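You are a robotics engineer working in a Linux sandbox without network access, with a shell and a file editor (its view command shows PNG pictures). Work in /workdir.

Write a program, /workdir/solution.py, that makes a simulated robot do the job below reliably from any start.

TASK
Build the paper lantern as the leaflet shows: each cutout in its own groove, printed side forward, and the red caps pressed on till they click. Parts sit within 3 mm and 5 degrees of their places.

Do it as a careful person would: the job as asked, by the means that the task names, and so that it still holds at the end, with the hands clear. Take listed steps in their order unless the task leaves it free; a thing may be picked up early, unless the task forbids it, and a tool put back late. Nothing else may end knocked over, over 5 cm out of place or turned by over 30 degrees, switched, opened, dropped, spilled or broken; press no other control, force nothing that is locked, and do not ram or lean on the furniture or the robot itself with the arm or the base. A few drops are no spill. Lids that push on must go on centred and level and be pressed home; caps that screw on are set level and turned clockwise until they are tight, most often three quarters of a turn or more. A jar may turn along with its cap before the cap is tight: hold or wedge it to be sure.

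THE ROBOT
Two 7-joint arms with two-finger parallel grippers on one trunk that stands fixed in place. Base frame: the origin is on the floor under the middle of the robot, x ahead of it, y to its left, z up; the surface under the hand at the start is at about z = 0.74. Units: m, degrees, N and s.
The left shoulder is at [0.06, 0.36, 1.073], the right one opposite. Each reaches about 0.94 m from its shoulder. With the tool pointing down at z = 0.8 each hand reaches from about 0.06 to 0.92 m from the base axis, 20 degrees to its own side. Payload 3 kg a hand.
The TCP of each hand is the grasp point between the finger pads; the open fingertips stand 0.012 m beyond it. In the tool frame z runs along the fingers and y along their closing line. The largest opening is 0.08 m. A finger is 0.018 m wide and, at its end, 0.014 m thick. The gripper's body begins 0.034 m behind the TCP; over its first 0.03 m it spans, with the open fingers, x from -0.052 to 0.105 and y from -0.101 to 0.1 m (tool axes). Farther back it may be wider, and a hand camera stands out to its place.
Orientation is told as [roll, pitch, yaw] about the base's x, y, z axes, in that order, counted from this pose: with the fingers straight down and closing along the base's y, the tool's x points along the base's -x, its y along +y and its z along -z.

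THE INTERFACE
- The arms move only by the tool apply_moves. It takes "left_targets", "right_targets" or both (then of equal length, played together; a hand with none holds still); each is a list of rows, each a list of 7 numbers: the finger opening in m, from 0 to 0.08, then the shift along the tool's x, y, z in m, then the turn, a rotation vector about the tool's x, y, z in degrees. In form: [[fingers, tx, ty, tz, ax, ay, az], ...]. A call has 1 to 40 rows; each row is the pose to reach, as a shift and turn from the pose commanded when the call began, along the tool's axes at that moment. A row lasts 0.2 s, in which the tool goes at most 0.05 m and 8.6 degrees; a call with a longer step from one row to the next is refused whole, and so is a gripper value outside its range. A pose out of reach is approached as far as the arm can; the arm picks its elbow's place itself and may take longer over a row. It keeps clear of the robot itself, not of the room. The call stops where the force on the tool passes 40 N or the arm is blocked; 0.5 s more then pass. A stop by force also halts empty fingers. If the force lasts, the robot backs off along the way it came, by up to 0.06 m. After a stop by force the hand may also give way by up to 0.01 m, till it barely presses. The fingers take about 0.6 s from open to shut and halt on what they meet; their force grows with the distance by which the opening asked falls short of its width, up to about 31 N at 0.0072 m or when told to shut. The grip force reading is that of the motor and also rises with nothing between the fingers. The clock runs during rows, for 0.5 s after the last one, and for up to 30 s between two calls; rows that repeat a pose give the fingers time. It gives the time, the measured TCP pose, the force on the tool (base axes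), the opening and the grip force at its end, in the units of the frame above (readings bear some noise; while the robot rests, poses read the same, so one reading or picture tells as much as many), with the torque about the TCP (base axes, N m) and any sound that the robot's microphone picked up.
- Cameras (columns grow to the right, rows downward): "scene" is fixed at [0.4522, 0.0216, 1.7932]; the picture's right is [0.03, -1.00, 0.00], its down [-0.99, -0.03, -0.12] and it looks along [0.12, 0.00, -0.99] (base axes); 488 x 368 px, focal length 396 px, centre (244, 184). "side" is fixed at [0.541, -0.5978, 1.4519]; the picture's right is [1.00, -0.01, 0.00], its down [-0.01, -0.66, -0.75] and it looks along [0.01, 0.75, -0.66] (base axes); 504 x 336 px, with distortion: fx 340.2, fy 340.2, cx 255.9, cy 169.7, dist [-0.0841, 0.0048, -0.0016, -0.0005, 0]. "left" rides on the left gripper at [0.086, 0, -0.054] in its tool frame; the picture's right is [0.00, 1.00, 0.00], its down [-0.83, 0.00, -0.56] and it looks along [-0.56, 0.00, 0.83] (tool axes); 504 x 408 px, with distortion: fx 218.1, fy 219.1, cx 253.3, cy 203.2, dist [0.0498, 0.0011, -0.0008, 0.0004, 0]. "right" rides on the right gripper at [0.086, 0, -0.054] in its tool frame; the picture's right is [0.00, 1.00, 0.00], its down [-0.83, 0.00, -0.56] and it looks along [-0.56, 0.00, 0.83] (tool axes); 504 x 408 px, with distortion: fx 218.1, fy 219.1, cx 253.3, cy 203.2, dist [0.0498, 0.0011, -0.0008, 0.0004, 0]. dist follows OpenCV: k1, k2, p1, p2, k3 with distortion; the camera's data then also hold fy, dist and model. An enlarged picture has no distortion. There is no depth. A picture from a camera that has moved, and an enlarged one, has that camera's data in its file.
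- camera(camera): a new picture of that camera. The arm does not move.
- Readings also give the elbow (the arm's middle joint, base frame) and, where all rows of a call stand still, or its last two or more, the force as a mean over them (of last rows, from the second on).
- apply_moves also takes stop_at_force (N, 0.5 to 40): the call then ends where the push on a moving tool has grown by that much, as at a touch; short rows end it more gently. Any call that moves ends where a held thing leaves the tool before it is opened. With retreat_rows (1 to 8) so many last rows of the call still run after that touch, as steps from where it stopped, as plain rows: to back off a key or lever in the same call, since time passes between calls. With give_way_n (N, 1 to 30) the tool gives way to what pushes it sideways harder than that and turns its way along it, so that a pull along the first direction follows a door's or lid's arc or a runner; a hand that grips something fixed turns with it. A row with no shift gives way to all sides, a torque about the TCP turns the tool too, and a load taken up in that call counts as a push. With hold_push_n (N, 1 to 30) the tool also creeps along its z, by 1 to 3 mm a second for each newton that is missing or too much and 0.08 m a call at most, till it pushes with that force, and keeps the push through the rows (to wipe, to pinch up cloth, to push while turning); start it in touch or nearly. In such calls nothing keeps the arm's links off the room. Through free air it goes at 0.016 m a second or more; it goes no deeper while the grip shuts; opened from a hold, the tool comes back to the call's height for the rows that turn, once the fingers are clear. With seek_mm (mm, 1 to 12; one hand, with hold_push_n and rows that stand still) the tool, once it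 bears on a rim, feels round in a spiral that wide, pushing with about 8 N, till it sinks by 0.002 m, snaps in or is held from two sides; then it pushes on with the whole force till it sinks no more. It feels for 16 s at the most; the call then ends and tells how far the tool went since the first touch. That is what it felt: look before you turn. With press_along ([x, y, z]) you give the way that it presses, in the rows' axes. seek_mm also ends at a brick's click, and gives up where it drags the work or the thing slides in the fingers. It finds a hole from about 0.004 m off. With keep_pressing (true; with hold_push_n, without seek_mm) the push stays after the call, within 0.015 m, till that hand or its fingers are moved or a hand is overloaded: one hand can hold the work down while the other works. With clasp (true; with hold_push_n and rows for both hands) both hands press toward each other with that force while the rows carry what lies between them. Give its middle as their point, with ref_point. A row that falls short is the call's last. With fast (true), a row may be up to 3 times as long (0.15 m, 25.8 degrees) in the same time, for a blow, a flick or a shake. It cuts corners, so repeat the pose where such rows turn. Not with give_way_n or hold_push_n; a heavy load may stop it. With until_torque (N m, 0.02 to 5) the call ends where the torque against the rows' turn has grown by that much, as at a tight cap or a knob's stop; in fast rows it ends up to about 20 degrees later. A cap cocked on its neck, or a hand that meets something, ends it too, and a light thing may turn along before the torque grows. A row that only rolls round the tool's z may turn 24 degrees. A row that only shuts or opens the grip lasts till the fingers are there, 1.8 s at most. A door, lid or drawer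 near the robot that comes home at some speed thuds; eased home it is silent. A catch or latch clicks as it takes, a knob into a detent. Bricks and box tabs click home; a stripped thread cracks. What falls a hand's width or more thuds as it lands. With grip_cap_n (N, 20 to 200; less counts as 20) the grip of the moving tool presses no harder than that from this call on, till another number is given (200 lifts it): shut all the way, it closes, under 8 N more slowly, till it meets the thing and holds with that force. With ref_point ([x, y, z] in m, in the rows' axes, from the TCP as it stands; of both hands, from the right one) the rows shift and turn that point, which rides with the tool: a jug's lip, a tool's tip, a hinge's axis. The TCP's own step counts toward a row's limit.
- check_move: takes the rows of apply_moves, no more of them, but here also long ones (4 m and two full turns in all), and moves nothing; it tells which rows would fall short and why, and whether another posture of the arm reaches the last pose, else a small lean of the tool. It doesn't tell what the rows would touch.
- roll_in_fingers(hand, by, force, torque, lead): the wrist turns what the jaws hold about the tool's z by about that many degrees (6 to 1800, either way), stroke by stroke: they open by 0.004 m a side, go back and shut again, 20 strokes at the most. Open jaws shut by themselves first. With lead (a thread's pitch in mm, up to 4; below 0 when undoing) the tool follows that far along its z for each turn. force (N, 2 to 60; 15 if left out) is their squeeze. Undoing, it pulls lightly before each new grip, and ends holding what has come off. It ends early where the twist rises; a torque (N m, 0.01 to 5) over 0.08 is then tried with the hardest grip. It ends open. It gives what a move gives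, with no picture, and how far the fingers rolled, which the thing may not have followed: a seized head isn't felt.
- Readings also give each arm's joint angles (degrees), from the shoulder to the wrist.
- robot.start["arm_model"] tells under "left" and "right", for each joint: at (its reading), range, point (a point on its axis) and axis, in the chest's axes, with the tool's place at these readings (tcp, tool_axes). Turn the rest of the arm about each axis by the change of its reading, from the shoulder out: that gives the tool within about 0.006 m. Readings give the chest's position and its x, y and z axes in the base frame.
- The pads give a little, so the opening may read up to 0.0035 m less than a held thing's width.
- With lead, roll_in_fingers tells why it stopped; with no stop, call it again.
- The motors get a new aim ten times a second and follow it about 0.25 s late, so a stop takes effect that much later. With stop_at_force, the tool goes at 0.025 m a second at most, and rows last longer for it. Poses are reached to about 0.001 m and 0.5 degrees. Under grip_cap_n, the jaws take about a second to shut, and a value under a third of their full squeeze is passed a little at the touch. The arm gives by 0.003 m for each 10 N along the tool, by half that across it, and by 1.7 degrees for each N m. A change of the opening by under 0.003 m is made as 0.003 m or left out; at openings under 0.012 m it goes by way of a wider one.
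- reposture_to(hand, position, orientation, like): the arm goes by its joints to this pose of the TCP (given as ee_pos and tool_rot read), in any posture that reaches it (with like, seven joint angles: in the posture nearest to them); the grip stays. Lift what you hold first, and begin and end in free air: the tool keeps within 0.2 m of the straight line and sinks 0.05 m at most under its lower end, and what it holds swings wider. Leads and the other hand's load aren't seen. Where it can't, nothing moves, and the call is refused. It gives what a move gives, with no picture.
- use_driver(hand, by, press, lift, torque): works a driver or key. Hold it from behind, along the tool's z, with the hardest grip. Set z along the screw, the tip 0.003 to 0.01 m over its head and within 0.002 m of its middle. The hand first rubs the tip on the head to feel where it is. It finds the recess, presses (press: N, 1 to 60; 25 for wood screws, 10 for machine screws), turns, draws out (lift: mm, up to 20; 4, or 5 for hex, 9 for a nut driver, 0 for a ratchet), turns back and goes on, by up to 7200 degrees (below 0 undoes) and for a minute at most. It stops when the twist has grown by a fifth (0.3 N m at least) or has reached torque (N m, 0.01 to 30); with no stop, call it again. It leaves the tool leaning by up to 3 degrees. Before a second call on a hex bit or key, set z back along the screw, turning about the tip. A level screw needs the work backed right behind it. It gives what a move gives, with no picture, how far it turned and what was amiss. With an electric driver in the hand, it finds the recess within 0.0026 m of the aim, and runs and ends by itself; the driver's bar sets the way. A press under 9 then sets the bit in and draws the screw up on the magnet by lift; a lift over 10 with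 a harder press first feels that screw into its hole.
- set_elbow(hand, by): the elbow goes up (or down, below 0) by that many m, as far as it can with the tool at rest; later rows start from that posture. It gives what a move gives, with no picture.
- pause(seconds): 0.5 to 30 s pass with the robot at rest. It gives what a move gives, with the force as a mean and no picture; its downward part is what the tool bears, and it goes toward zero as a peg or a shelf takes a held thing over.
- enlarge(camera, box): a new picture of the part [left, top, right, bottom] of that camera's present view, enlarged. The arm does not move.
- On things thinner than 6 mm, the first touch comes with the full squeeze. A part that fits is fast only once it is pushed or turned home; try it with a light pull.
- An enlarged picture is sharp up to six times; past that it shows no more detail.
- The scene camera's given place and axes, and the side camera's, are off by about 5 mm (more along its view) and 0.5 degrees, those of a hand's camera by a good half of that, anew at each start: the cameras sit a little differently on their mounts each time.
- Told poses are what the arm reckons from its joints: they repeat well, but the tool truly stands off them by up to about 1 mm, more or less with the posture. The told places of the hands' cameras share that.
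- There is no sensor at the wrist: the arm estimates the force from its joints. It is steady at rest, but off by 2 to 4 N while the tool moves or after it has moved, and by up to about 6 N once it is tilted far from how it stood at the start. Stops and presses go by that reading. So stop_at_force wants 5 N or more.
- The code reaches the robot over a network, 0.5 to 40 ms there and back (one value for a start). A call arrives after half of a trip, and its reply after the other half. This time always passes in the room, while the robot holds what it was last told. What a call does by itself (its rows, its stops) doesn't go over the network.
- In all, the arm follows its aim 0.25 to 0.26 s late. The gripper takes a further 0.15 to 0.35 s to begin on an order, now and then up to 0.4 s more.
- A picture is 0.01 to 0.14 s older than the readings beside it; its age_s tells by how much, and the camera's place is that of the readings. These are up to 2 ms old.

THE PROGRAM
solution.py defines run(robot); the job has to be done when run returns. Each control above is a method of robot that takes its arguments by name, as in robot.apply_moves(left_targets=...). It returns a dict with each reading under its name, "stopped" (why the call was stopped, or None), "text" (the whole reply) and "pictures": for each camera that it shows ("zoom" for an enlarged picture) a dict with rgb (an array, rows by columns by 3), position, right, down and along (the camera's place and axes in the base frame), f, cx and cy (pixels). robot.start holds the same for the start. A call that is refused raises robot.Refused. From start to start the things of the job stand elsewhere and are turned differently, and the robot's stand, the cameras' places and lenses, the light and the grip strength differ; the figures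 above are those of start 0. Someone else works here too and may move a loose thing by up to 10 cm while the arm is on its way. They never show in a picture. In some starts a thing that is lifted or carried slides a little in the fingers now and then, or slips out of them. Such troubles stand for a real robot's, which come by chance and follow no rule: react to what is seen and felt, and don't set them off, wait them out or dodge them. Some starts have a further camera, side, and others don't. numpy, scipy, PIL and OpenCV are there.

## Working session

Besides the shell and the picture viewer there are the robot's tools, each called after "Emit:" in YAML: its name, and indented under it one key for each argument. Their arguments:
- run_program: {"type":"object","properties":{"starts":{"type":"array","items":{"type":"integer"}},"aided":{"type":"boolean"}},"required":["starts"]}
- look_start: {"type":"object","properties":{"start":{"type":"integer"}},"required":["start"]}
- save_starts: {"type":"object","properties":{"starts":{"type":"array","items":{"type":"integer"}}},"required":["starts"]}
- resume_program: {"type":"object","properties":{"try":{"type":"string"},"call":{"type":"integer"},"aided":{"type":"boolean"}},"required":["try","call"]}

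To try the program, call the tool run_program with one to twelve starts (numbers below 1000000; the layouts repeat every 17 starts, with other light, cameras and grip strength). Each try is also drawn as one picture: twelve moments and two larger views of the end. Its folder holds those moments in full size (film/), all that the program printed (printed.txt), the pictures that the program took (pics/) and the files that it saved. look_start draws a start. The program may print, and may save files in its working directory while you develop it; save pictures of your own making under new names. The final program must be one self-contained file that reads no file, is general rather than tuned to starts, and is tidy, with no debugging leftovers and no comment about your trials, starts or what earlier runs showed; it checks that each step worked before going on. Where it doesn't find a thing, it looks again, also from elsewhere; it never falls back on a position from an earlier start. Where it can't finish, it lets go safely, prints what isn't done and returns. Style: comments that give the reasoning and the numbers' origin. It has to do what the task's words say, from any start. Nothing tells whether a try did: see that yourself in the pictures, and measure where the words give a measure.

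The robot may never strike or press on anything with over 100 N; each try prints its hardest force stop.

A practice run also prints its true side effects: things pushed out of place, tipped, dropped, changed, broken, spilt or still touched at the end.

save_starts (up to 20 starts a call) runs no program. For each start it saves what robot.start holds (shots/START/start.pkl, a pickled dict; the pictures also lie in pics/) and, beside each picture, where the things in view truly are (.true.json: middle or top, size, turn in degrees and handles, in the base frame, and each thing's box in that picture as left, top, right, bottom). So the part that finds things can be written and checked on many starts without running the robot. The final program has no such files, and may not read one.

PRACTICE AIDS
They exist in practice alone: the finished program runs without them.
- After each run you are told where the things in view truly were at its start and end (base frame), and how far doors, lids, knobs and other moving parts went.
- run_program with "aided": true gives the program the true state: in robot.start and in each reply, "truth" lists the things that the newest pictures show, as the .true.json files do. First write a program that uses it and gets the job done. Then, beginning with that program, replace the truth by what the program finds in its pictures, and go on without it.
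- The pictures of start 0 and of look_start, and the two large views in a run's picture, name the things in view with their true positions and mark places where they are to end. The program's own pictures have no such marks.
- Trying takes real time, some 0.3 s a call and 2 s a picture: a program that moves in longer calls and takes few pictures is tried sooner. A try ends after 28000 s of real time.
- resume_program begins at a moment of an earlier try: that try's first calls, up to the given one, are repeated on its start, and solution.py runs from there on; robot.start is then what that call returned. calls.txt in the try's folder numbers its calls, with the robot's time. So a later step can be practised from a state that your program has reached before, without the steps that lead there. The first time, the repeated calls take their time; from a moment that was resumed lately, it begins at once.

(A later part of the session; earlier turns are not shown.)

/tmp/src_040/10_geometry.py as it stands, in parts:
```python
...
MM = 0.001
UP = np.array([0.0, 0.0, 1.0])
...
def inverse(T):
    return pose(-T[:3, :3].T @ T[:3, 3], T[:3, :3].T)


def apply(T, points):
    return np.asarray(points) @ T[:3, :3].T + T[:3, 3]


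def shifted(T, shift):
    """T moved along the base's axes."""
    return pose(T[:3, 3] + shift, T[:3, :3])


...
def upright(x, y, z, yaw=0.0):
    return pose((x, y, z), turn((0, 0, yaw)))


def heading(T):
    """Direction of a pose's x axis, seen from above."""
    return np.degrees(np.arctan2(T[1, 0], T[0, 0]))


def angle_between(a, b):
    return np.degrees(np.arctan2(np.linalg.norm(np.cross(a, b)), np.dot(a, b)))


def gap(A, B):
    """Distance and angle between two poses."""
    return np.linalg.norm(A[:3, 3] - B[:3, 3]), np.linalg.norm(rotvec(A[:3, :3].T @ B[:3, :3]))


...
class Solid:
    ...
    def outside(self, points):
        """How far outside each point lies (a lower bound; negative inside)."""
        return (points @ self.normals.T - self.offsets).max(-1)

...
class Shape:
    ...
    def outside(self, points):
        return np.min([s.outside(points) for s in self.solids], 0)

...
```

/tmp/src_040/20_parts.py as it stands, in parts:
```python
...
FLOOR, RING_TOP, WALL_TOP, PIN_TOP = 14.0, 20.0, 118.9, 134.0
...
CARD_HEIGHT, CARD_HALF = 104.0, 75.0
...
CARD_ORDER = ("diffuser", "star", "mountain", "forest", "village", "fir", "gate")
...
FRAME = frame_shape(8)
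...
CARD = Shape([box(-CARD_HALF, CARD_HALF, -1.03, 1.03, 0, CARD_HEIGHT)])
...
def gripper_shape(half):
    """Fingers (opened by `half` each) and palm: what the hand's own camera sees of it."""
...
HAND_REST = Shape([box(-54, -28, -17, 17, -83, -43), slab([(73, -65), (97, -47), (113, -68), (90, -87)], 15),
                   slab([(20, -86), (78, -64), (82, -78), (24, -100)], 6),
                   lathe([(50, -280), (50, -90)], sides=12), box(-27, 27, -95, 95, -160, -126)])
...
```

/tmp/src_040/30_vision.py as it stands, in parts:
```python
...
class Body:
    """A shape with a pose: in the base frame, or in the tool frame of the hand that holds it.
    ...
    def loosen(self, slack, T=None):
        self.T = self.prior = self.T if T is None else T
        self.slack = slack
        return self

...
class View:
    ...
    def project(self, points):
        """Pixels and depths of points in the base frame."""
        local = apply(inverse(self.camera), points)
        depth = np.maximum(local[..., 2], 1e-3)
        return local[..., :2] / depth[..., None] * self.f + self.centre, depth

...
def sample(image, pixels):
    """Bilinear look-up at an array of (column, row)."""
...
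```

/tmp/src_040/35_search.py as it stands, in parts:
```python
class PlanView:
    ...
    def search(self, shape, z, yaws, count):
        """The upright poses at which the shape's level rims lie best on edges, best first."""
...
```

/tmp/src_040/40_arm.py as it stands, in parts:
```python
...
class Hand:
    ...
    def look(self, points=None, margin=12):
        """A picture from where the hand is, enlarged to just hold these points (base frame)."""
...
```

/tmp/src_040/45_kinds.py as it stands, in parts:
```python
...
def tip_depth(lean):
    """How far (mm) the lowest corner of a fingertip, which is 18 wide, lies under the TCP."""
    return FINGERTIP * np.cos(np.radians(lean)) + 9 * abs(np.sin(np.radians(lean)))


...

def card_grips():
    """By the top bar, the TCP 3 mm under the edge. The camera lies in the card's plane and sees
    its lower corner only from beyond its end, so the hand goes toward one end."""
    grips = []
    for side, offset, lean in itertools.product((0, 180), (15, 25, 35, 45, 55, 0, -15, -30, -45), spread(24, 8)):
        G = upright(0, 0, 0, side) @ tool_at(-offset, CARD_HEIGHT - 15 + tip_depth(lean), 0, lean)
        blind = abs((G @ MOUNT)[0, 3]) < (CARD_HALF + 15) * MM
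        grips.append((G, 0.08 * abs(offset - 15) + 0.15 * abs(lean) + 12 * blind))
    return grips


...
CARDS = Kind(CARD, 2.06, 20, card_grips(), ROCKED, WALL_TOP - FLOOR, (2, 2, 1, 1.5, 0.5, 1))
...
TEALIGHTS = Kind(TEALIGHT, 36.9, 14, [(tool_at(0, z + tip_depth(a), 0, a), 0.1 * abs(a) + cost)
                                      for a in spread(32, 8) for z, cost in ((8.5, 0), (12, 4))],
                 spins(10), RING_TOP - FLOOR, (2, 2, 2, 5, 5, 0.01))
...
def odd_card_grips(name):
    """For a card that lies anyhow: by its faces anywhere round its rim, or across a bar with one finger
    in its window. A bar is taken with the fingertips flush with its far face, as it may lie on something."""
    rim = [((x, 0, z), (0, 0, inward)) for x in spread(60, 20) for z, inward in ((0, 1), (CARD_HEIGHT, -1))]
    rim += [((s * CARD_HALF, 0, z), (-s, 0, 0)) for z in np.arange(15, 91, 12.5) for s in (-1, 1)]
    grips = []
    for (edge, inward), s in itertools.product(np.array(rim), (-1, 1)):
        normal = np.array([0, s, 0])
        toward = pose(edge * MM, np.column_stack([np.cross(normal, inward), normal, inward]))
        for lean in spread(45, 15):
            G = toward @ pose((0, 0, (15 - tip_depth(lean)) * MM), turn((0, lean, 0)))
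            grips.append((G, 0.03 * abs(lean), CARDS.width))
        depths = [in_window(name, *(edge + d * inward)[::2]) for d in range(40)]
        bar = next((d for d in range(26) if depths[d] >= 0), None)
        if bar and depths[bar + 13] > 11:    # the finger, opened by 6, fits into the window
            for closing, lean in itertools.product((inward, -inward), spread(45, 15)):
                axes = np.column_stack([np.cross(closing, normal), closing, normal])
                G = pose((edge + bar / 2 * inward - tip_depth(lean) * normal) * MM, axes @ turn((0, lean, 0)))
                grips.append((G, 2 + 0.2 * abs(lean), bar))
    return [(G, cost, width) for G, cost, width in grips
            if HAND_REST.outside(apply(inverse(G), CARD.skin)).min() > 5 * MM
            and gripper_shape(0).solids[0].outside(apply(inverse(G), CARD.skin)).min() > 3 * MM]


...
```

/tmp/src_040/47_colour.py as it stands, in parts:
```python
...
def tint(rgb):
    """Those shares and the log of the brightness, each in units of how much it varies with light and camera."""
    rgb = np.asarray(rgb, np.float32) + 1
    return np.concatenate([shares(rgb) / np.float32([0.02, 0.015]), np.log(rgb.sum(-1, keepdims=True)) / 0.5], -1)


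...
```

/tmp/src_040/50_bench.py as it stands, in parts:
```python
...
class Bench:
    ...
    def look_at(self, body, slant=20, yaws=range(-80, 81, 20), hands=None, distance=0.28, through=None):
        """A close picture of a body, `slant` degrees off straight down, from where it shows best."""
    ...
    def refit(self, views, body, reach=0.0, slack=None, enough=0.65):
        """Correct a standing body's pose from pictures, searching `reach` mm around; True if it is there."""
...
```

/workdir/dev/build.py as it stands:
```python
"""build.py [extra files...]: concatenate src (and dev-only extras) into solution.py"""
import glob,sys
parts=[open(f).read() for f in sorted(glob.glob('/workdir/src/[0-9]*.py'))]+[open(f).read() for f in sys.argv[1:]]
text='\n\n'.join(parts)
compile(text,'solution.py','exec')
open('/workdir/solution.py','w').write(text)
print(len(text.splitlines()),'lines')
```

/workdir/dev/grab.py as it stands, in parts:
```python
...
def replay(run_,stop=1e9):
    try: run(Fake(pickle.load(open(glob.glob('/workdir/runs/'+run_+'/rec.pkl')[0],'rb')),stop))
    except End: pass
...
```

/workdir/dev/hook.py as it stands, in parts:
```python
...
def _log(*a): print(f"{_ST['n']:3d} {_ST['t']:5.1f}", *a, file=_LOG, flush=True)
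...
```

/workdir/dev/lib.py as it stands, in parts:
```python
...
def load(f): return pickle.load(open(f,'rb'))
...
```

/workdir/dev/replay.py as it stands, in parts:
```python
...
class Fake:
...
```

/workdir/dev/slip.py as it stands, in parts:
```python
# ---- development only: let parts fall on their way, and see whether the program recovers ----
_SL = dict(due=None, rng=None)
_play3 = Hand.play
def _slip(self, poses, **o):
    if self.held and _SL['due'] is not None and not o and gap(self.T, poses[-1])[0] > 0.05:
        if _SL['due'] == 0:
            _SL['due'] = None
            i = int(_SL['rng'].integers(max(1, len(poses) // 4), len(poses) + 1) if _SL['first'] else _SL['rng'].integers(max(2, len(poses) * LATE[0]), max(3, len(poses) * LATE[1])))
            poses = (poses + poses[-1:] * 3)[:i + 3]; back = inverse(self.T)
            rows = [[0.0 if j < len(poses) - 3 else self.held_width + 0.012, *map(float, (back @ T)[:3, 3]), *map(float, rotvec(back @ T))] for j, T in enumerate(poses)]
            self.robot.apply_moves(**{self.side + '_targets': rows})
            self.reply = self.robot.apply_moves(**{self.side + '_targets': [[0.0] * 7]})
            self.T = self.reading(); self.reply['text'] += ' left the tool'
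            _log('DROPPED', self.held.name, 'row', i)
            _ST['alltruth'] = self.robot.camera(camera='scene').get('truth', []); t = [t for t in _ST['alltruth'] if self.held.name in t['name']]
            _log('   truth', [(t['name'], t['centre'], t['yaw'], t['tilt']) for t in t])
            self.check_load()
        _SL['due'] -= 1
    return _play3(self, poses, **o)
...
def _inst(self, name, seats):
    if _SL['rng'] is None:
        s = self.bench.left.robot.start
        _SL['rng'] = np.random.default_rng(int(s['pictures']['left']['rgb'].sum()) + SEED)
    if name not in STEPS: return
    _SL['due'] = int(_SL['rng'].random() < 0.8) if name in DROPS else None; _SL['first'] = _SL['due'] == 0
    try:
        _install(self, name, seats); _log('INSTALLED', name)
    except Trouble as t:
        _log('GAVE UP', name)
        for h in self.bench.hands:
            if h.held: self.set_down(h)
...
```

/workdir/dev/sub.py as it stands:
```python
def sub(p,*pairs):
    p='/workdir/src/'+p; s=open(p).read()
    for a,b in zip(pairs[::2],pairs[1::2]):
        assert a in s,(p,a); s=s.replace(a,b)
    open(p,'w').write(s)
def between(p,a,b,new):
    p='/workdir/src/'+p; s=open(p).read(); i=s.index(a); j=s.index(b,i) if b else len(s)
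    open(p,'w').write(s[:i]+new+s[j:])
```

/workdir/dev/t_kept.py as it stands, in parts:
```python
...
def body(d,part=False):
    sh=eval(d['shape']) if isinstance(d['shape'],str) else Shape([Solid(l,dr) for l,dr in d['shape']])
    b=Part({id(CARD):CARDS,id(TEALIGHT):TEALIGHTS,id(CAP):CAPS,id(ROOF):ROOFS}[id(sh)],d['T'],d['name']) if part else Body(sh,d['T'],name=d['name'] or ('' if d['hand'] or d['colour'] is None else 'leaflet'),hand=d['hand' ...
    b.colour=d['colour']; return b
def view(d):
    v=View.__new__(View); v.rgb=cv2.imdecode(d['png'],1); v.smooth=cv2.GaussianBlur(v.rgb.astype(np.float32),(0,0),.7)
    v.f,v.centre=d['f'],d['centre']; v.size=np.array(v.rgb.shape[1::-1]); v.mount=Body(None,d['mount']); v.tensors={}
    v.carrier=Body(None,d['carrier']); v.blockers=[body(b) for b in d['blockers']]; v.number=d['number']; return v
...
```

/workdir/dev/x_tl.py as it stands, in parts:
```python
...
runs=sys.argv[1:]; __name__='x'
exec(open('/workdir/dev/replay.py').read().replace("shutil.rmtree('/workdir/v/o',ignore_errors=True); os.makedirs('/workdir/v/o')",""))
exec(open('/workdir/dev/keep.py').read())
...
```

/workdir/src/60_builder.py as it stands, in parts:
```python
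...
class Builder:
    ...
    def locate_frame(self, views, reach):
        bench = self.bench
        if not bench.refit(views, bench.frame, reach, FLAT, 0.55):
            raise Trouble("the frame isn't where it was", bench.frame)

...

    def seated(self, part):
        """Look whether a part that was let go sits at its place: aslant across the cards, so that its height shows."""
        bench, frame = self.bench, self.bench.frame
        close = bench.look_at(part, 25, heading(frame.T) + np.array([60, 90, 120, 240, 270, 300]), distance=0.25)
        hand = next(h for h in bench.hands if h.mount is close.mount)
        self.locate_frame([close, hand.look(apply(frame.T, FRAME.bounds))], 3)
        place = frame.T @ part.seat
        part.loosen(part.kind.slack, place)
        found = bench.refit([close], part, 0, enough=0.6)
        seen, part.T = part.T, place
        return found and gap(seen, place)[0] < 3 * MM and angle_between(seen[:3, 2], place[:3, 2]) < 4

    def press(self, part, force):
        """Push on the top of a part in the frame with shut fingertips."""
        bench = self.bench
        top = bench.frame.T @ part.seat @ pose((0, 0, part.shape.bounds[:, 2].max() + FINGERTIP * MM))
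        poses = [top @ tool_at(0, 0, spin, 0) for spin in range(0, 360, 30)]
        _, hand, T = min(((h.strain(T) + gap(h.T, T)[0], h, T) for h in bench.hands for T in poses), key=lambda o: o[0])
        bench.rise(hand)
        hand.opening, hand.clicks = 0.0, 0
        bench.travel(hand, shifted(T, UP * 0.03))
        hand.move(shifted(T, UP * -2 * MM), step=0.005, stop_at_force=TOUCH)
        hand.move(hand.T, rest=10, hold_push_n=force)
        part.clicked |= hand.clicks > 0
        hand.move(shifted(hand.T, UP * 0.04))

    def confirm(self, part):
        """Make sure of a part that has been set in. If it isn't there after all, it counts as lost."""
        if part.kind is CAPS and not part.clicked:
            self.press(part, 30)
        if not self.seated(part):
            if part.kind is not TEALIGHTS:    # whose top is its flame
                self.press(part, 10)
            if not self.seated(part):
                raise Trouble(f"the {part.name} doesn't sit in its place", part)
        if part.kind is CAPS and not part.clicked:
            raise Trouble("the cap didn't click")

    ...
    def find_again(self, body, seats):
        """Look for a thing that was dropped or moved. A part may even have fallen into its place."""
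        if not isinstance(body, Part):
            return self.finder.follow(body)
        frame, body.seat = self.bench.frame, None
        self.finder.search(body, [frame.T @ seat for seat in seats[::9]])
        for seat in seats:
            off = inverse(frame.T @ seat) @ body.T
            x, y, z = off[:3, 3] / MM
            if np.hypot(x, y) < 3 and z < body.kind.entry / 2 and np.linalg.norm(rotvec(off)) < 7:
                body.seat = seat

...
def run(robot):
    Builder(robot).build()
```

```bash
cd /workdir && python - <<'EOF'
exec(open('dev/sub.py').read())
sub('45_kinds.py',
'''def card_grips():
    """By the top bar, the TCP 3 mm under the edge. The camera lies in the card's plane and sees
    its lower corner only from beyond its end, so the hand goes toward one end."""
''',
'''def clear_of_card(G):
    """Whether palm and camera keep off a card that is held with the tool at this pose in its axes."""
    skin = apply(inverse(G), CARD.skin)
    return HAND_REST.outside(skin).min() > 5 * MM and gripper_shape(0).solids[0].outside(skin).min() > 3 * MM


def card_grips():
    """By the top bar, the fingertips 22 mm under the edge: the pads then have 9 of the bar's 14 mm, and the
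    card can slide a good way before it is lost. The camera lies in the card's plane and sees its lower corner
    only from beyond its end, so the hand goes toward one end."""
''',
'CARD_HEIGHT - 15 + tip_depth(lean), 0, lean)','CARD_HEIGHT - 22 + tip_depth(lean), 0, lean)',
'''        grips.append((G, 0.08 * abs(offset - 15) + 0.15 * abs(lean) + 12 * blind))
''','''        if clear_of_card(G):
            grips.append((G, 0.08 * abs(offset - 15) + 0.15 * abs(lean) + 12 * blind))
''',
'''    return [(G, cost, width) for G, cost, width in grips
            if HAND_REST.outside(apply(inverse(G), CARD.skin)).min() > 5 * MM
            and gripper_shape(0).solids[0].outside(apply(inverse(G), CARD.skin)).min() > 3 * MM]
''','''    return [grip for grip in grips if clear_of_card(grip[0])]
''')
between('60_builder.py','    def seated(self, part):','    def press(',
'''    def seated(self, part, seat):
        """Look whether a part that was let go sits in this seat: aslant across the cards, so that its height shows."""
        bench, frame = self.bench, self.bench.frame
        twin = Body(part.shape, frame.T @ seat, name=part.name)
        close = bench.look_at(twin, 25, heading(frame.T) + np.array([60, 90, 120, 240, 270, 300]), None, 0.25, part)
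        hand = next(h for h in bench.hands if h.mount is close.mount)
        self.locate_frame([close, hand.look(apply(frame.T, FRAME.bounds))], 3)
        last, place = part.T, frame.T @ seat
        found = bench.refit([close], part.loosen(part.kind.slack, place), 0, enough=0.6)
        found = found and gap(part.T, place)[0] < 3 * MM and angle_between(part.T[:3, 2], place[:3, 2]) < 4
        part.T = place if found else last
        return found

''')
sub('60_builder.py',
'''        if not self.seated(part):
            if part.kind is not TEALIGHTS:    # whose top is its flame
                self.press(part, 10)
            if not self.seated(part):
''','''        if not self.seated(part, part.seat):
            if part.kind is not TEALIGHTS:    # whose top is its flame
                self.press(part, 10)
            if not self.seated(part, part.seat):
''',
'''        frame, body.seat = self.bench.frame, None
        self.finder.search(''','''        frame, body.seat = self.bench.frame, None
        under = min(seats, key=lambda seat: gap(frame.T @ seat, body.T))
        if np.linalg.norm((frame.T @ under - body.T)[:2, 3]) < 0.03 and self.seated(body, under):
            body.seat = under
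            return
        self.finder.search(''')
EOF
sed -n '/def seated/,/def confirm/p' src/60_builder.py | head -20; python - <<'EOF'
exec(open('/workdir/dev/lib.py').read())
print(len(CARDS.grips), 2*9*7)
for G,c in CARDS.grips[:63]: print((G[:3,3]*1000).round(0)[[0,2]],round(angle_between(G[:3,2],-UP)*np.sign(G[0,2])),round(c,1),end=' | ')
EOF
cat src/10_geometry.py | sed -n '/^class Body/,$p'; grep -n 'def gap' -A6 src/10_geometry.py
```

```text
    def seated(self, part, seat):
        """Look whether a part that was let go sits in this seat: aslant across the cards, so that its height shows."""
        bench, frame = self.bench, self.bench.frame
        twin = Body(part.shape, frame.T @ seat, name=part.name)
        close = bench.look_at(twin, 25, heading(frame.T) + np.array([60, 90, 120, 240, 270, 300]), None, 0.25, part)
        hand = next(h for h in bench.hands if h.mount is close.mount)
        self.locate_frame([close, hand.look(apply(frame.T, FRAME.bounds))], 3)
        last, place = part.T, frame.T @ seat
        found = bench.refit([close], part.loosen(part.kind.slack, place), 0, enough=0.6)
        found = found and gap(part.T, place)[0] < 3 * MM and angle_between(part.T[:3, 2], place[:3, 2]) < 4
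        part.T = place if found else last
        return found

    def press(self, part, force):
        """Push on the top of a part in the frame with shut fingertips."""
        bench = self.bench
        top = bench.frame.T @ part.seat @ pose((0, 0, part.shape.bounds[:, 2].max() + FINGERTIP * MM))
        poses = [top @ tool_at(0, 0, spin, 0) for spin in range(0, 360, 30)]
        _, hand, T = min(((h.strain(T) + gap(h.T, T)[0], h, T) for h in bench.hands for T in poses), key=lambda o: o[0])
        bench.rise(hand)
122 126
[-15.  97.] 24 3.6 | [-15.  96.] 16 2.4 | [-15.  95.] 8 1.2 | [-15.  94.] 0 0.0 | [-15.  95.] -8 1.2 | [-15.  96.] -16 14.4 | [-15.  97.] -24 15.6 | [-25.  97.] 24 4.4 | [-25.  96.] 16 3.2 | [-25.  95.] 8 2.0 | [-25.  94.] 0 0.8 | [-25.  95.] -8 2.0 | [-25.  96.] -16 3.2 | [-25.  97.] -24 16.4 | [-35.  97.] 24 5.2 | [-35.  96.] 16 4.0 | [-35.  95.] 8 2.8 | [-35.  94.] 0 1.6 | [-35.  95.] -8 2.8 | [-35.  96.] -16 4.0 | [-35.  97.] -24 5.2 | [-45.  97.] 24 6.0 | [-45.  96.] 16 4.8 | [-45.  95.] 8 3.6 | [-45.  94.] 0 2.4 | [-45.  95.] -8 3.6 | [-45.  96.] -16 4.8 | [-45.  97.] -24 6.0 | [-55.  97.] 24 6.8 | [-55.  96.] 16 5.6 | [-55.  95.] 8 4.4 | [-55.  94.] 0 3.2 | [-55.  95.] -8 4.4 | [-55.  96.] -16 5.6 | [-55.  97.] -24 6.8 | [ 0. 97.] 24 4.8 | [ 0. 96.] 16 3.6 | [ 0. 95.] 8 2.4 | [ 0. 94.] 0 13.2 | [ 0. 95.] -8 14.4 | [ 0. 96.] -16 15.6 | [ 0. 97.] -24 16.8 | [15. 97.] 24 18.0 | [15. 96.] 16 16.8 | [15. 95.] 8 15.6 | [15. 94.] 0 14.4 | [15. 95.] -8 15.6 | [15. 96.] -16 16.8 | [15. 97.] -24 18.0 | [30. 96.] 16 18.0 | [30. 95.] 8 16.8 | [30. 94.] 0 15.6 | [30. 95.] -8 16.8 | [30. 96.] -16 18.0 | [30. 97.] -24 19.2 | [45. 96.] 16 19.2 | [45. 95.] 8 18.0 | [45. 94.] 0 16.8 | [45. 95.] -8 18.0 | [45. 96.] -16 19.2 | [45. 97.] -24 20.4 | [15. 97.] -24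 3.6 | [15. 96.] -16 2.4 | 65:def gap(A, B):
66-    """Distance and angle between two poses."""
67-    return np.linalg.norm(A[:3, 3] - B[:3, 3]), np.linalg.norm(rotvec(A[:3, :3].T @ B[:3, :3]))
68-
69-
70-def unit(v):
71-    v = np.asarray(v, float)
```

```bash
cd /workdir && cat dev/replay.py; cat dev/keep.py; cat src/47_colour.py
```

```text
"""replay.py RUN: run the present source on a recorded try; log in v/log.txt, overlays in v/o/"""
import sys,os,glob,pickle,shutil,cv2
shutil.rmtree('/workdir/v/o',ignore_errors=True); os.makedirs('/workdir/v/o')
os.environ['HOOKLOG']='/workdir/v/log.txt'; os.environ['HOOKDRAW']='/workdir/v/o'
for f in sorted(glob.glob('/workdir/src/[0-9]*.py'))+['/workdir/dev/hook.py']: exec(compile(open(f).read(),f,'exec'))
def unpack(o):
    if 'pictures' in o: o=dict(o,pictures={k:{**p,'rgb':cv2.imdecode(p['rgb'],1)} for k,p in o['pictures'].items()})
    return o
class End(BaseException): pass
class Fake:
    class Refused(Exception): pass
    def __init__(s,rec,stop): s.rec=rec; s.i=0; s.start=unpack(rec[0][2]); s.stop=stop
    def __getattr__(s,name):
        def call(**kw):
            s.i+=1
            if s.i>=len(s.rec) or s.i>s.stop or s.rec[s.i][0]!=name: print('replay ends at',s.i,name); raise End
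            return unpack(s.rec[s.i][2])
        return call
if __name__=='__main__':
    try: run(Fake(pickle.load(open(glob.glob('/workdir/runs/'+sys.argv[1]+'/rec.pkl')[0],'rb')),int(sys.argv[2]) if sys.argv[2:] else 1e9))
    except End: pass
# ---- development only: keep the arguments of every hunt, with the true pose, for offline work ----
def _light(b):
    sh = next((k for k in ('CARD', 'TEALIGHT', 'CAP', 'ROOF', 'FRAME', 'MAT') if globals()[k] is b.shape), None)
    sh = sh or next(('STANDS[%d]' % n for n in STANDS if STANDS[n] is b.shape), None) or [(s.loops / MM, s.drawn) for s in b.shape.solids]
    return dict(shape=sh, T=b.T, name=b.name, colour=b.colour, hand=bool(b.hand))
_KEPT = []
_hunt2 = hunt
def hunt(views, part, bodies, *a):
    truth = [t for t in _ST.get('alltruth', []) if part.name in t['name']]
    _KEPT.append(dict(n=_ST['n'], part=_light(part), bodies=[_light(b) for b in bodies], args=a, truth=truth, views=[
        dict(png=cv2.imencode('.png', np.ascontiguousarray(v.rgb))[1], f=v.f, centre=v.centre, carrier=v.carrier.T, mount=v.mount.T,
             blockers=[_light(b) for b in v.blockers], number=v.number) for v in views]))
    _pk.dump(_KEPT, open(_os.environ.get('HUNTS', 'hunts.pkl'), 'wb'))
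    return _hunt2(views, part, bodies, *a)
# ----------------------------------------------------------------------------------------------
# Finding a part by its colour, however it lies
# ----------------------------------------------------------------------------------------------

TABLE_TOP = Body(Shape([box(-2000, 3000, -3000, 3000, -50, 0)]), pose((0, 0, TABLE)))


def shares(rgb):
    """The shares of red and green in a colour."""
    return rgb[..., :2] / rgb.sum(-1, keepdims=True)


def tint(rgb):
    """Those shares and the log of the brightness, each in units of how much it varies with light and camera."""
    rgb = np.asarray(rgb, np.float32) + 1
    return np.concatenate([shares(rgb) / np.float32([0.02, 0.015]), np.log(rgb.sum(-1, keepdims=True)) / 0.5], -1)


def colour_in(view, body, others=()):
    """The colour of most of a body's pixels. Seen from above that is its top, which mirrors the table least."""
    ends = view.lines_of_sight().reshape(-1, 3)
    shown = view.visible(ends, others) & ~view.visible(ends, [body], -0.5 * MM)
    return np.median(view.smooth[::2, ::2].reshape(-1, 3)[shown], 0)


class Clue:
    """Where a picture (at half its size) has a part's colour rather than that of the known body that
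    belongs there: 1 if so, 0 where it can't tell, else only -0.3, so that thin bars survive blurring.
    Only lines of sight that pass through a ball (middle, radius) can speak for the part."""

    def __init__(self, view, colour, bodies, ball):
        self.view, self.blurred = view, {}
        ends = view.lines_of_sight()
        size, ends = ends.shape[:2], ends.reshape(-1, 3)
        depths = {}
        for body in [TABLE_TOP, *bodies, *view.blockers]:
            into = inverse(view.place(body))
            way = body.shape.entry(apply(into, view.camera[:3, 3]), apply(into, ends), 0.5 * MM)
            depths[body] = 2 * way.reshape(size)
        solid = [body for body in depths if body.shape is not CARD]
        self.depth = np.min([depths[body] for body in solid], 0)
        seen, own = tint(view.smooth[::2, ::2]), tint(colour)
        away = np.linalg.norm(seen - own, axis=2)
        # Strong colours vary more. Where the known body looks like the part, the picture tells nothing.
        usual = 2 * (3 + 0.25 * np.linalg.norm((own - tint((1, 1, 1)))[:2])) - away
        telling = np.ones(size)
        # The table also shows in the space that is kept clear round the leaflet.
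        kept_clear = np.any([depths[body] <= self.depth for body in solid if body.name == "leaflet"], 0)
        for body, depth in depths.items():
            shows = (depth <= self.depth) & (depth < 2)
            if not shows.any():
                continue
            near = ndimage.binary_dilation(shows | kept_clear & (body is TABLE_TOP), iterations=2)
            typical = np.median(seen[shows], 0) if body.colour is None else tint(body.colour)
            unusual = np.linalg.norm(seen - typical, axis=2)
            if body.shape is CARD:    # it may hide the part, or show it through its window
                telling[near & (unusual < away + 2)] = 0
            else:
                usual[near] = np.minimum(usual, unusual)[near]
                telling[near] = np.clip(telling[near], 0, max(0, np.linalg.norm(typical - own) / 2 - 0.3))
        eye = view.camera[:3, 3]
        through = np.linalg.norm(np.cross(unit(ends - eye), ball[0] - eye), axis=1).reshape(size) < ball[1]
        self.likeness = (np.clip((usual - away) / 2, -0.3, through) * telling).astype(np.float32)

    def coverage(self, poses, points, normals, blur):
        """The likeness, blurred over so many mm, summed over the silhouette of these points at each pose."""
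        view = self.view
        local = (inverse(view.camera) @ poses)[:, :3].astype(np.float32)
        x, y, z = placed = np.moveaxis(local[..., :3] @ points.T + local[..., 3:], 1, 0)
        facing = -np.sum(placed * np.moveaxis(local[..., :3] @ normals.T, 1, 0), 0)
        z = np.maximum(z, 0.01)
        sigma = np.clip(round(blur * MM * view.f / np.median(z[:, 0])) / 2, 0.3, 30)
        if (sigma, blur) not in self.blurred:
            softened = cv2.GaussianBlur(self.likeness, (0, 0), sigma)
            self.blurred[sigma, blur] = np.dstack([softened, self.depth + (4 + blur) * MM]).astype(np.float32)
        column, row = ((v / z * view.f + float(c)) / 2 for v, c in zip((x, y), view.centre))
        likeness, limit = cv2.split(cv2.remap(self.blurred[sigma, blur], column, row, cv2.INTER_LINEAR))
        # A patch's area in the picture; held in check close to the camera, where few points would count for all.
        return np.mean(likeness * (z < limit) * np.maximum(facing, 0) / np.maximum(z, 0.2) ** 3, 1)

    def guesses(self, points, count, rng):
        """Random poses with one of these points behind a pixel of the colour, mostly low over what is known there."""
        weight = np.maximum(cv2.blur(self.likeness, (2, 2)), 0).ravel().astype(float) ** 3 + 1e-9
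        row, column = np.unravel_index(rng.choice(len(weight), count, p=weight / weight.sum()), self.likeness.shape)
        rays = np.c_[(2 * np.c_[column, row] - self.view.centre) / self.view.f, np.ones(count)]
        depth = self.depth[row, column] - np.ptp(points, axis=0).max() * rng.random(count) ** 2
        poses = turns_about(Rotation.random(count, rng), np.zeros(3))
        poses[:, :3, 3] = apply(self.view.camera, rays * depth[:, None])
        poses[:, :3, 3] -= np.einsum("nij,nj->ni", poses[:, :3, :3], rng.choice(points, count))
        return poses


def hunt(views, part, bodies, spot, reach, likely):
    """The poses, within reach of a spot, at which a part best explains its colour in the views:
    best first and one for each place.

    Many guesses each keep the best of 16 random changes, in ever smaller steps and ever sharper pictures."""
    points, normals = np.float32(part.patches())
    middle, size = part.shape.bounds.mean(0), np.ptp(points, axis=0).max()
    place = max(size / 2, 0.03)
    clues, rng = [Clue(view, part.colour, bodies, (spot, reach + size / 2)) for view in views], np.random.default_rng(0)
    angles = list(itertools.product(range(0, 360, 45), (0, 180)))
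    flips = turns_about(Rotation.from_euler("yz", angles, degrees=True), middle)

    def merit(poses, fineness):
        some = rng.permutation(len(points))[:16 * fineness]
        beyond = np.linalg.norm(poses[:, :3, :3] @ middle + poses[:, :3, 3] - spot, axis=1) > reach
        blur = size / MM / fineness / 2
        return sum(clue.coverage(poses, points[some], normals[some], blur) for clue in clues) - 1e3 * beyond

    def best_of(poses, fineness, count):
        """No place gets more than a third of them, so that a patch of like colour can't take all."""
        poses = poses[np.argsort(-merit(poses, fineness))][:20 * count]
        centres = poses[:, :3, :3] @ middle + poses[:, :3, 3]
        better_nearby = [np.sum(np.linalg.norm(centres[:i] - c, axis=1) < place) for i, c in enumerate(centres)]
        return poses[np.less(better_nearby, count / 3)][:count]

    best = np.vstack([clue.guesses(points, 2000, rng) for clue in clues])
    for fineness, count, flipped in ((8, 240, 0), (16, 90, 6), (16, 45, 4), (32, 30, 2), (64, 12, 0), (128, 6, 0)):
        best = best_of(best, fineness, count)
        # The place is often right before the turn is, so the best ones also go on turned over and round.
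        best = np.vstack([best, *(T @ flips[1:] for T in best[:flipped]), np.reshape(likely, (-1, 4, 4))])
        for _ in range(12):
            steps = rng.normal(size=(16 * len(best), 6)) * rng.random((16 * len(best), 1)) / fineness
            steps[::16] = 0
            changes = turns_about(Rotation.from_rotvec(3 * steps[:, 3:]), rng.choice(points, len(steps)))
            changes[:, :3, 3] += size * steps[:, :3]
            tries = np.repeat(best, 16, axis=0) @ changes
            best = tries[16 * np.arange(len(best)) + merit(tries, fineness).reshape(-1, 16).argmax(1)]
    return best_of(best, 128, 3)
```

```bash
cd /workdir && cat src/30_vision.py
```

```text
# ----------------------------------------------------------------------------------------------
# Pictures, and fitting shapes to their edges
# ----------------------------------------------------------------------------------------------

# Where a hand's camera is told to sit (tool axes); its x is the picture's right, its z the view.
MOUNT = pose((0.086, 0.0, -0.05405), turn((0, -34.22, 0)) @ turn((0, 0, 90)))


class Body:
    """A shape with a pose: in the base frame, or in the tool frame of the hand that holds it.

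    `slack` says how far a fit may move it from `prior`: three shifts (mm) and three turns
    (degrees) along its own axes."""

    def __init__(self, shape, T, slack=None, hand=None, name=""):
        self.shape, self.T, self.hand, self.name = shape, T, hand, name
        self.prior, self.slack = T, slack
        self.support = self.seen = 0.0
        self.colour = None

    @property
    def middle(self):
        return apply(self.T, self.shape.bounds.mean(0))

    def loosen(self, slack, T=None):
        self.T = self.prior = self.T if T is None else T
        self.slack = slack
        return self

    def nudge(self, step):
        self.T = self.T @ pose(step[:3], turn(np.degrees(step[3:])))


class View:
    """An undistorted picture with its camera. For a hand's camera, `mount` is a Body in the tool frame."""

    def __init__(self, picture, mount=None, blockers=()):
        self.rgb = np.asarray(picture["rgb"])[..., :3]
        self.smooth = cv2.GaussianBlur(self.rgb.astype(np.float32), (0, 0), 0.7)
        self.f, self.centre = float(picture["f"]), np.array([picture["cx"], picture["cy"]], float)
        self.size = np.array(self.rgb.shape[1::-1])
        axes = np.column_stack([picture[k] for k in ("right", "down", "along")])
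        told = pose(picture["position"], Rotation.from_matrix(axes).as_matrix())
        self.mount, self.blockers, self.tensors = mount, list(blockers), {}
        # The told pose of the tool is a Body too, so that a fit can allow for its small errors.
        self.carrier = Body(None, told @ inverse(MOUNT) if mount else told)

    @property
    def camera(self):
        return self.carrier.T @ self.mount.T if self.mount else self.carrier.T

    def place(self, body):
        """A body's pose in the base frame when the picture was taken."""
        return self.carrier.T @ body.T if body.hand else body.T

    def project(self, points):
        """Pixels and depths of points in the base frame."""
        local = apply(inverse(self.camera), points)
        depth = np.maximum(local[..., 2], 1e-3)
        return local[..., :2] / depth[..., None] * self.f + self.centre, depth

    def lines_of_sight(self):
        """For every other row and column, the point (base frame) that lies 2 m deep behind the pixel."""
        flat = (np.stack(np.meshgrid(*(np.arange(0, n, 2) for n in self.size)), -1) - self.centre) / self.f
        return apply(self.camera, 2 * np.dstack([flat, np.ones(flat.shape[:2])]))

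    def edge_tensor(self, blur_px):
        """Direction and (saturated) strength of the colour edges, spread over so many pixels."""
        if blur_px not in self.tensors:
            gx, gy = (cv2.Sobel(self.smooth, cv2.CV_32F, *d) / 8 for d in ((1, 0), (0, 1)))
            tensor = np.dstack([(gx * gx).sum(2), (gx * gy).sum(2), (gy * gy).sum(2)])
            tensor /= tensor[..., :1] + tensor[..., 2:] + 10.0 ** 2
            self.tensors[blur_px] = cv2.GaussianBlur(tensor, (0, 0), blur_px)
        return self.tensors[blur_px]

    def inside(self, pixels, margin=3):
        return np.all((pixels > margin) & (pixels < self.size - 1 - margin), -1)

    def visible(self, points, others=(), grow=1.0 * MM, own=None):
        """Which points (of the body `own`) lie in the picture, behind neither the hand nor other bodies."""
        shown = self.inside(self.project(points)[0])
        for body in dict.fromkeys(b for b in [*self.blockers, *others] if b is not own):
            into = inverse(self.place(body))
            shown[shown] = ~body.shape.hides(apply(into, self.camera[:3, 3]), apply(into, points[shown]), grow)
        return shown


def sample(image, pixels):
    """Bilinear look-up at an array of (column, row)."""
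    flat = pixels.reshape(-1, 2).astype(np.float32)
    count = len(flat)
    flat = np.resize(flat, (count // 1024 + 1, 1024, 2))
    values = cv2.remap(image, flat, None, cv2.INTER_LINEAR, borderMode=cv2.BORDER_REPLICATE)
    return values.reshape((-1,) + image.shape[2:])[:count].reshape(pixels.shape[:-1] + image.shape[2:])


class Outline:
    """The points on a body's edges that a view should show, and where it does show edges near them."""

    def __init__(self, view, body, others, spacing_px=7.0, grow=1.0 * MM):
        self.view, self.body = view, body
        T, shape = view.place(body), body.shape
        points, edge = shape.outline(apply(inverse(T), view.camera[:3, 3]), spacing_px / view.f)
        shown = view.visible(apply(T, points), others, grow, body)
        self.points, self.edge = points[shown], edge[shown]
        self.tangents = unit(shape.b[self.edge] - shape.a[self.edge])

    def in_picture(self):
        T = self.view.place(self.body)
        pixels, depth = self.view.project(apply(T, self.points))
        ahead = self.view.project(apply(T, self.points + 1e-4 * self.tangents))[0]
        along = unit(ahead - pixels)
        return pixels, depth, along, along[:, ::-1] * (1, -1)

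    def measure(self, reach):
        """Look across each point, up to `reach` (m; 2.5 px at least), for a step in colour."""
        pixels, depth, along, self.normals = self.in_picture()
        span = np.clip(reach * self.view.f / depth, 2.5, 40)
        steps = np.arange(-np.ceil(span.max()) - 2, np.ceil(span.max()) + 2.1, 0.5)
        grid = pixels[:, None] + steps[:, None] * self.normals[:, None]
        profile = sum(sample(self.view.smooth, grid + k * along[:, None]) for k in (-2, -1, 0, 1, 2)) / 5
        slope = np.linalg.norm(profile[:, 2:] - profile[:, :-2], axis=2)    # levels per pixel
        left, mid, right, steps = slope[:, :-2], slope[:, 1:-1], slope[:, 2:], steps[2:-2]
        peak = (mid >= left) & (mid > right) & (np.abs(steps) <= span[:, None])
        merit = peak * np.sqrt(np.minimum(mid, 40)) * np.exp(-0.7 * (steps / span[:, None]) ** 2)
        i, j = np.arange(len(pixels)), merit.argmax(1)
        bend = np.minimum(left[i, j] - 2 * mid[i, j] + right[i, j], -1e-6)
        offset = steps[j] + 0.25 * np.clip((left[i, j] - right[i, j]) / bend, -1, 1)
        self.found = pixels + offset[:, None] * self.normals
        # Grain alone gives slopes of up to about 2 levels a pixel; from 8 on an edge is beyond doubt.
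        self.quality = np.clip((mid[i, j] - 2) / 6, 0, 1) * peak[i, j]
        # Points on one edge share their errors, so a long edge counts as no more than four.
        self.share = np.minimum(1, 4 / np.bincount(self.edge)[self.edge])

    def residuals(self):
        """Distances (m) from the edges found, their noise, the points, and d(distance)/d(point)."""
        view = self.view
        points = apply(view.place(self.body), self.points)
        pixels, depth = view.project(points)
        slant = np.sum(self.normals * (pixels - view.centre), 1) / view.f
        gradient = np.c_[self.normals, -slant] @ view.camera[:3, :3].T
        scale = depth / view.f
        noise = np.hypot(0.4 * scale, 0.12 * MM)    # 0.4 px in the picture, 0.12 mm in the shapes
        return np.sum(self.normals * (pixels - self.found), 1) * scale, noise, points, gradient


def solve(outlines, free, reach):
    """One robust Gauss-Newton step on the poses of the free bodies."""
    column = {id(b): slice(6 * i, 6 * i + 6) for i, b in enumerate(free)}
    H, g = np.zeros((6 * len(free),) * 2), np.zeros(6 * len(free))
    for body in free:
        slack = np.r_[np.array(body.slack[:3]) * MM, np.radians(body.slack[3:])]
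        off = inverse(body.prior) @ body.T
        H[column[id(body)], column[id(body)]] += np.diag(slack ** -2)
        g[column[id(body)]] += np.r_[off[:3, 3], np.radians(rotvec(off))] / slack ** 2
    for o in outlines:
        r, noise, points, gradient = o.residuals()
        movers = [(o.body, o.view.place(o.body), 1), (o.view.mount, o.view.camera, -1)]
        if not o.body.hand:
            movers.append((o.view.carrier, o.view.carrier.T, -1))
        J = np.zeros((len(r), len(g)))
        for body, T, sign in movers:
            if id(body) in column:
                J[:, column[id(body)]] = sign * np.c_[gradient @ T[:3, :3],
                                                      np.cross(points - T[:3, 3], gradient) @ T[:3, :3]]
        weight = o.quality * o.share / noise ** 2 / (1 + (r / np.maximum(2 * noise, reach / 2)) ** 2) ** 2
        H += J.T @ (J * weight[:, None])
        g += J.T @ (weight * r)
    step = -np.linalg.solve(H, g)
    for body in free:
        body.nudge(step[column[id(body)]])


def fit(views, bodies, others=(), reaches=(4, 2, 1, 0.5), also_free=()):
    """Move the bodies onto the edges in the views, looking ever less far (mm).

    Each body's `support` is then the part of its visible outline that lies on an edge."""
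    free = [b for b in [*bodies, *also_free] if b.slack is not None]
    outlines = []
    for reach in np.array(reaches) * MM:
        outlines = [Outline(v, b, [*bodies, *others], grow=min(reach, 1.5 * MM)) for v in views for b in bodies]
        outlines = [o for o in outlines if len(o.points)]
        for o in outlines:
            o.measure(reach)
        for _ in range(3):
            solve(outlines, free, reach)
    for body in bodies:
        hits = [np.zeros(0)]
        for o in outlines:
            if o.body is body:
                r, noise = o.residuals()[:2]
                hits.append((np.abs(r) < 2.5 * noise) & (o.quality > 0.15))
        hits = np.concatenate(hits)
        body.seen, body.support = len(hits), hits.sum() / max(len(hits), 1)
    return outlines


def edge_scores(view, body, moves, blur, others=()):
    """How well the body's outline lies on edges after each of many small moves (4 x 4, its own axes)."""
    outline = Outline(view, body, others, spacing_px=10.0)
    if len(outline.points) < 8:
        return np.zeros(len(moves))
    _, depth, _, normals = outline.in_picture()
    nx, ny = normals.T
    blur_px = max(1.0, round(2 * blur * MM * view.f / np.median(depth)) / 2)
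    placed = view.place(body) @ moves
    pixels = view.project(outline.points @ placed[:, :3, :3].transpose(0, 2, 1) + placed[:, None, :3, 3])[0]
    xx, xy, yy = np.moveaxis(sample(view.edge_tensor(blur_px), pixels), -1, 0)
    across = xx * nx * nx + 2 * xy * nx * ny + yy * ny * ny
    # An edge along the outline counts for it, one across it (clutter) against it.
    # Long edges count with the root of their length, so that short ones are heard too.
    weight = np.bincount(outline.edge)[outline.edge] ** -0.5
    return ((1.5 * across - 0.5 * (xx + yy)) * view.inside(pixels)) @ weight / weight.sum()


def grid_moves(x=(0,), y=(0,), z=(0,), about_x=(0,), about_y=(0,), about_z=(0,)):
    """All combinations of these shifts (mm) and turns (degrees), as poses."""
    grid = np.array(list(itertools.product(x, y, z, about_x, about_y, about_z)), float)
    moves = turns_about(Rotation.from_rotvec(grid[:, 3:], degrees=True), np.zeros(3))
    moves[:, :3, 3] += grid[:, :3] * MM
    return moves


def spread(limit, step):
    return np.arange(-round(limit / step), round(limit / step) + 1) * step


def snap(views, body, moves, blur, others=()):
    """Make the one of these moves after which the body fits the views best, give or take `blur` mm."""
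    scores = sum(edge_scores(v, body, moves, blur, others) for v in views)
    body.T = body.T @ moves[scores.argmax()]
    return scores.max() / len(views)
```

```bash
cd /workdir && cat > dev/t_seat.py <<'EOF'
"""replay runs 040 with their own source; at each seat check also test a seat that is empty"""
import sys,os,glob,pickle,cv2,io,contextlib
os.environ['HOOKLOG']='/dev/null'
for f in sorted(glob.glob('/tmp/src_040/[0-9]*.py')): exec(compile(open(f).read(),f,'exec'))
src=open('/workdir/dev/replay.py').read(); exec(src[src.index('def unpack'):src.index("if __name__")])
OUT=[]
_look=Bench.look_at
def look_at(self,*a,**k):
    self.last=_look(self,*a,**k); return self.last
Bench.look_at=look_at
_seated=Builder.seated
def edge_colour(b,view,p):
    if p.kind is not CARDS: return -1
    x=np.arange(-65,65,1.)
    P=apply(p.T,np.c_[x,0*x,0*x+CARD_HEIGHT]*MM)
    c=sample(view.smooth,view.project(P)[0]); return np.median(np.linalg.norm(tint(c)-tint(p.colour),axis=1))
def seated(self,part):
    r=_seated(self,part); b=self.bench; view=b.last; fr=b.frame
    def test(p,seat):
        was=p.T; st=p.stand; p.stand=None; place=fr.T@seat; p.loosen(p.kind.slack,place)
        tw=[]; global fit; f0=fit
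        def f(v,bs,*a,**k): o=f0(v,bs,*a,**k); tw[:]=bs; return o
        fit=f; found=b.refit([view],p,0,enough=0.6); fit=f0
        ok=found and gap(p.T,place)[0]<3*MM and angle_between(p.T[:3,2],place[:3,2])<4
        p.T=tw[0].T; c=edge_colour(b,view,p); p.T=was; p.stand=st
        return '%s %s %.2f/%d d%.1f c%.1f'%(p.name[:4],'YES' if ok else 'no',tw[0].support,tw[0].seen,gap(tw[0].T,place)[0]*1000,c)
    T=test(part,part.seat); N=''
    rest=[p for p in b.parts if p.seat is None]
    if part.kind is CARDS and part.name!='gate':
        N=test(next(p for p in rest if p.name==CARD_ORDER[CARD_ORDER.index(part.name)+1]),shifted(part.seat,(0,-.015,0)))
    elif part.name=='gate': N=test(next(p for p in rest if p.name=='roof'),upright(0,0,WALL_TOP*MM,0))
    elif (o:=[p for p in rest if p.name==part.name]):
        S=part.seat.copy(); S[0,3]*=-1; N=test(o[0],S)
    print('  ',T,'|',N,file=sys.stderr)
    return r
Builder.seated=seated
for r in sys.argv[1:]:
    print(r,file=sys.stderr)
    try: run(Fake(pickle.load(open(f'/workdir/runs/040_start{r}/rec.pkl','rb')),1e9))
    except End: pass
EOF
(python dev/t_seat.py 124 125 126 127 129 > /dev/null 2>/tmp/s1.txt &  python dev/t_seat.py 130 132 133 134 135 >/dev/null 2>/tmp/s2.txt; wait); cat /tmp/s1.txt /tmp/s2.txt | grep '|' | sort | awk '{k=$1; a[k]=a[k]" "$3"/"$5; b[k]=b[k]" "$8":"$9"/"$11} END{for(k in a){print k,"TRUE",a[k]; print k,"EMPTY",b[k]}}'; tail -3 /tmp/s1.txt
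```

```text
star TRUE  0.93/162/c4.5 0.97/160/c2.7 0.99/160/c2.4 0.99/161/c2.9 0.99/161/c2.8 0.99/162/c3.2 0.99/162/c2.3 1.00/160/c2.2 1.00/160/c3.1 1.00/162/c2.6
star EMPTY  no:0.31/119/c9.9 no:0.17/163/c9.7 no:0.21/123/c10.8 no:0.34/121/c10.1 no:0.15/161/c10.7 no:0.25/120/c10.6 no:0.34/119/c8.9 no:0.38/118/c8.8 no:0.36/135/c10.1 no:0.30/144/c10.6
diff TRUE  0.96/163/c1.9 0.98/119/c1.2 0.98/128/c1.8 0.98/162/c1.3 0.99/149/c1.4 0.99/161/c1.7 0.99/161/c1.3 0.99/162/c1.4 0.99/162/c1.5 1.00/147/c1.3
diff EMPTY  no:0.35/162/c8.3 no:0.07/161/c7.8 no:0.11/118/c7.9 no:0.07/162/c8.2 no:0.12/107/c5.8 no:0.12/120/c7.9 no:0.21/164/c8.1 no:0.28/120/c7.8 no:0.11/115/c5.0 no:0.24/108/c6.2
moun TRUE  0.99/159/c2.0 0.99/160/c2.6 0.99/161/c2.5 0.99/162/c2.1 0.99/162/c2.8 0.99/162/c2.4 0.99/162/c2.7 1.00/160/c2.4 1.00/160/c2.4 1.00/161/c2.9
moun EMPTY  no:0.34/160/c16.5 no:0.47/116/c18.6 no:0.37/116/c15.7 no:0.24/135/c14.3 no:0.36/121/c16.7 no:0.24/140/c15.7 no:0.33/165/c17.4 no:0.44/124/c16.3 no:0.40/141/c17.7 no:0.36/132/c16.0
fir TRUE  0.99/160/c4.6 0.99/160/c4.8 0.99/160/c4.8 0.99/161/c4.7 0.99/162/c4.5 0.99/162/c4.8 1.00/150/c4.2 1.00/159/c4.6 1.00/159/c4.6 1.00/160/c5.0
fir EMPTY  no:0.53/116/c5.6 no:0.43/118/c6.7 no:0.46/121/c5.5 no:0.30/161/c14.1 no:0.42/118/c7.2 no:0.48/116/c6.6 no:0.41/129/c6.6 no:0.48/153/c12.4 no:0.56/121/c5.9 no:0.32/141/c14.2
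cap TRUE  0.98/58/c-1.0 1.00/34/c-1.0 1.00/34/c-1.0 1.00/34/c-1.0 1.00/36/c-1.0 1.00/36/c-1.0 1.00/36/c-1.0 1.00/36/c-1.0 1.00/36/c-1.0 1.00/36/c-1.0 1.00/43/c-1.0 1.00/46/c-1.0 1.00/48/c-1.0 1.00/55/c-1.0 1.00/57/c-1.0 1.00/58/c-1.0 1.00/58/c-1.0 1.00/58/c-1.0
cap EMPTY  no:0.00/0/c-1.0 :/ :/ no:0.00/0/c-1.0 no:0.00/0/c-1.0 :/ :/ :/ no:0.00/0/c-1.0 :/ :/ no:0.00/0/c-1.0 no:0.00/0/c-1.0 no:0.00/0/c-1.0 :/ :/ no:0.00/0/c-1.0 no:0.00/0/c-1.0
gate TRUE  0.84/160/c2.9 0.85/160/c2.0 0.93/162/c2.6 0.96/161/c3.3 0.97/122/c2.8 0.98/161/c3.3 0.98/161/c4.0 0.99/119/c3.5 0.99/132/c2.8
gate EMPTY  no:0.50/316/c-1.0 no:0.47/308/c-1.0 no:0.36/312/c-1.0 no:0.47/312/c-1.0 no:0.40/308/c-1.0 no:0.47/314/c-1.0 no:0.44/320/c-1.0 no:0.48/327/c-1.0 no:0.43/315/c-1.0
fore TRUE  0.99/120/c4.5 0.99/160/c4.9 0.99/161/c4.3 0.99/162/c4.6 0.99/164/c4.8 1.00/160/c5.0 1.00/160/c4.9 1.00/160/c4.5 1.00/161/c4.4 1.00/161/c4.7
fore EMPTY  no:0.43/122/c27.9 no:0.44/131/c27.7 no:0.57/164/c27.4 no:0.35/118/c27.0 no:0.25/118/c30.1 no:0.31/142/c28.9 no:0.43/123/c28.3 no:0.17/163/c27.8 no:0.36/120/c26.9 no:0.29/165/c27.5
vill TRUE  0.98/161/c7.7 0.98/161/c7.6 0.99/161/c6.8 0.99/162/c6.3 1.00/158/c8.6 1.00/159/c7.1 1.00/159/c6.7 1.00/160/c8.0 1.00/160/c6.0 1.00/160/c8.9
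vill EMPTY  no:0.55/119/c5.3 no:0.42/165/c6.1 no:0.49/120/c4.9 no:0.50/126/c5.4 no:0.51/163/c5.9 no:0.44/132/c4.9 no:0.53/119/c5.6 no:0.49/120/c5.1 no:0.53/142/c5.3 no:0.41/152/c5.8
roof TRUE  0.84/454/c-1.0 0.85/445/c-1.0 0.85/451/c-1.0 0.88/437/c-1.0 0.88/451/c-1.0 0.90/449/c-1.0 0.90/458/c-1.0 0.91/462/c-1.0 0.94/465/c-1.0
roof EMPTY  :/ :/ :/ :/ :/ :/ :/ :/ :/
teal TRUE  0.98/62/c-1.0 1.00/60/c-1.0 1.00/60/c-1.0 1.00/60/c-1.0 1.00/60/c-1.0 1.00/61/c-1.0 1.00/61/c-1.0 1.00/61/c-1.0 1.00/62/c-1.0 1.00/62/c-1.0 1.00/62/c-1.0 1.00/63/c-1.0 1.00/63/c-1.0 1.00/64/c-1.0 1.00/64/c-1.0 1.00/64/c-1.0 1.00/64/c-1.0 1.00/64/c-1.0 1.00/64/c-1.0 1.00/65/c-1.0
teal EMPTY  no:0.00/0/c-1.0 :/ :/ no:0.00/0/c-1.0 :/ :/ no:0.00/0/c-1.0 no:0.75/12/c-1.0 no:0.69/13/c-1.0 :/ no:0.00/0/c-1.0 no:0.00/0/c-1.0 :/ no:0.00/0/c-1.0 :/ :/ :/ no:0.54/13/c-1.0 no:0.00/0/c-1.0 :/
   roof YES 0.90/449 d0.1 c-1.0 | 
   cap YES 1.00/58 d1.0 c-1.0 | cap no 0.00/0 d2.1 c-1.0
   cap YES 1.00/34 d1.0 c-1.0 | 
```

```bash
cd /workdir && python - <<'EOF'
exec(open('dev/sub.py').read())
sub('60_builder.py','place), 0, enough=0.6)','place), 0, enough=0.72)    # empty, up to 0.57')
s=open('dev/slip.py').read()
s=s.replace("and not o and gap(self.T, poses[-1])[0] > 0.05:","and bool(o) == _SL['late'] and gap(self.T, poses[-1])[0] > 0.05:")
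s=s.replace("""    _SL['due'] = int(_SL['rng'].random() < 0.8) if name in DROPS else None; _SL['first'] = _SL['due'] == 0
""","""    r = _SL['rng'].random(); _SL['late'] = r < INSERT
    _SL['due'] = int(r > INSERT + LIFT) if name in DROPS else None; _SL['first'] = _SL['due'] == 0
""")
s=s.replace("_SL = dict(due=None, rng=None)","_SL = dict(due=None, rng=None, late=False)")
s=s.replace("""        _log('GAVE UP', name)
""","""        _log('GAVE UP', name); print('GAVE UP', name)
""")
open('dev/slip.py','w').write(s)
EOF
cat > dev/cfg.py <<'EOF'
SEED = 21
STEPS = ('tealight', 'roof', 'cap') + CARD_ORDER
DROPS = STEPS[:3] + CARD_ORDER[1:]
LATE = (0.1, 1.0)
INSERT, LIFT = 0.25, 0.25
EOF
awk 'length>120' src/*.py; python dev/build.py dev/hook.py dev/keep.py dev/cfg.py dev/slip.py
```

```text
2447 lines
```

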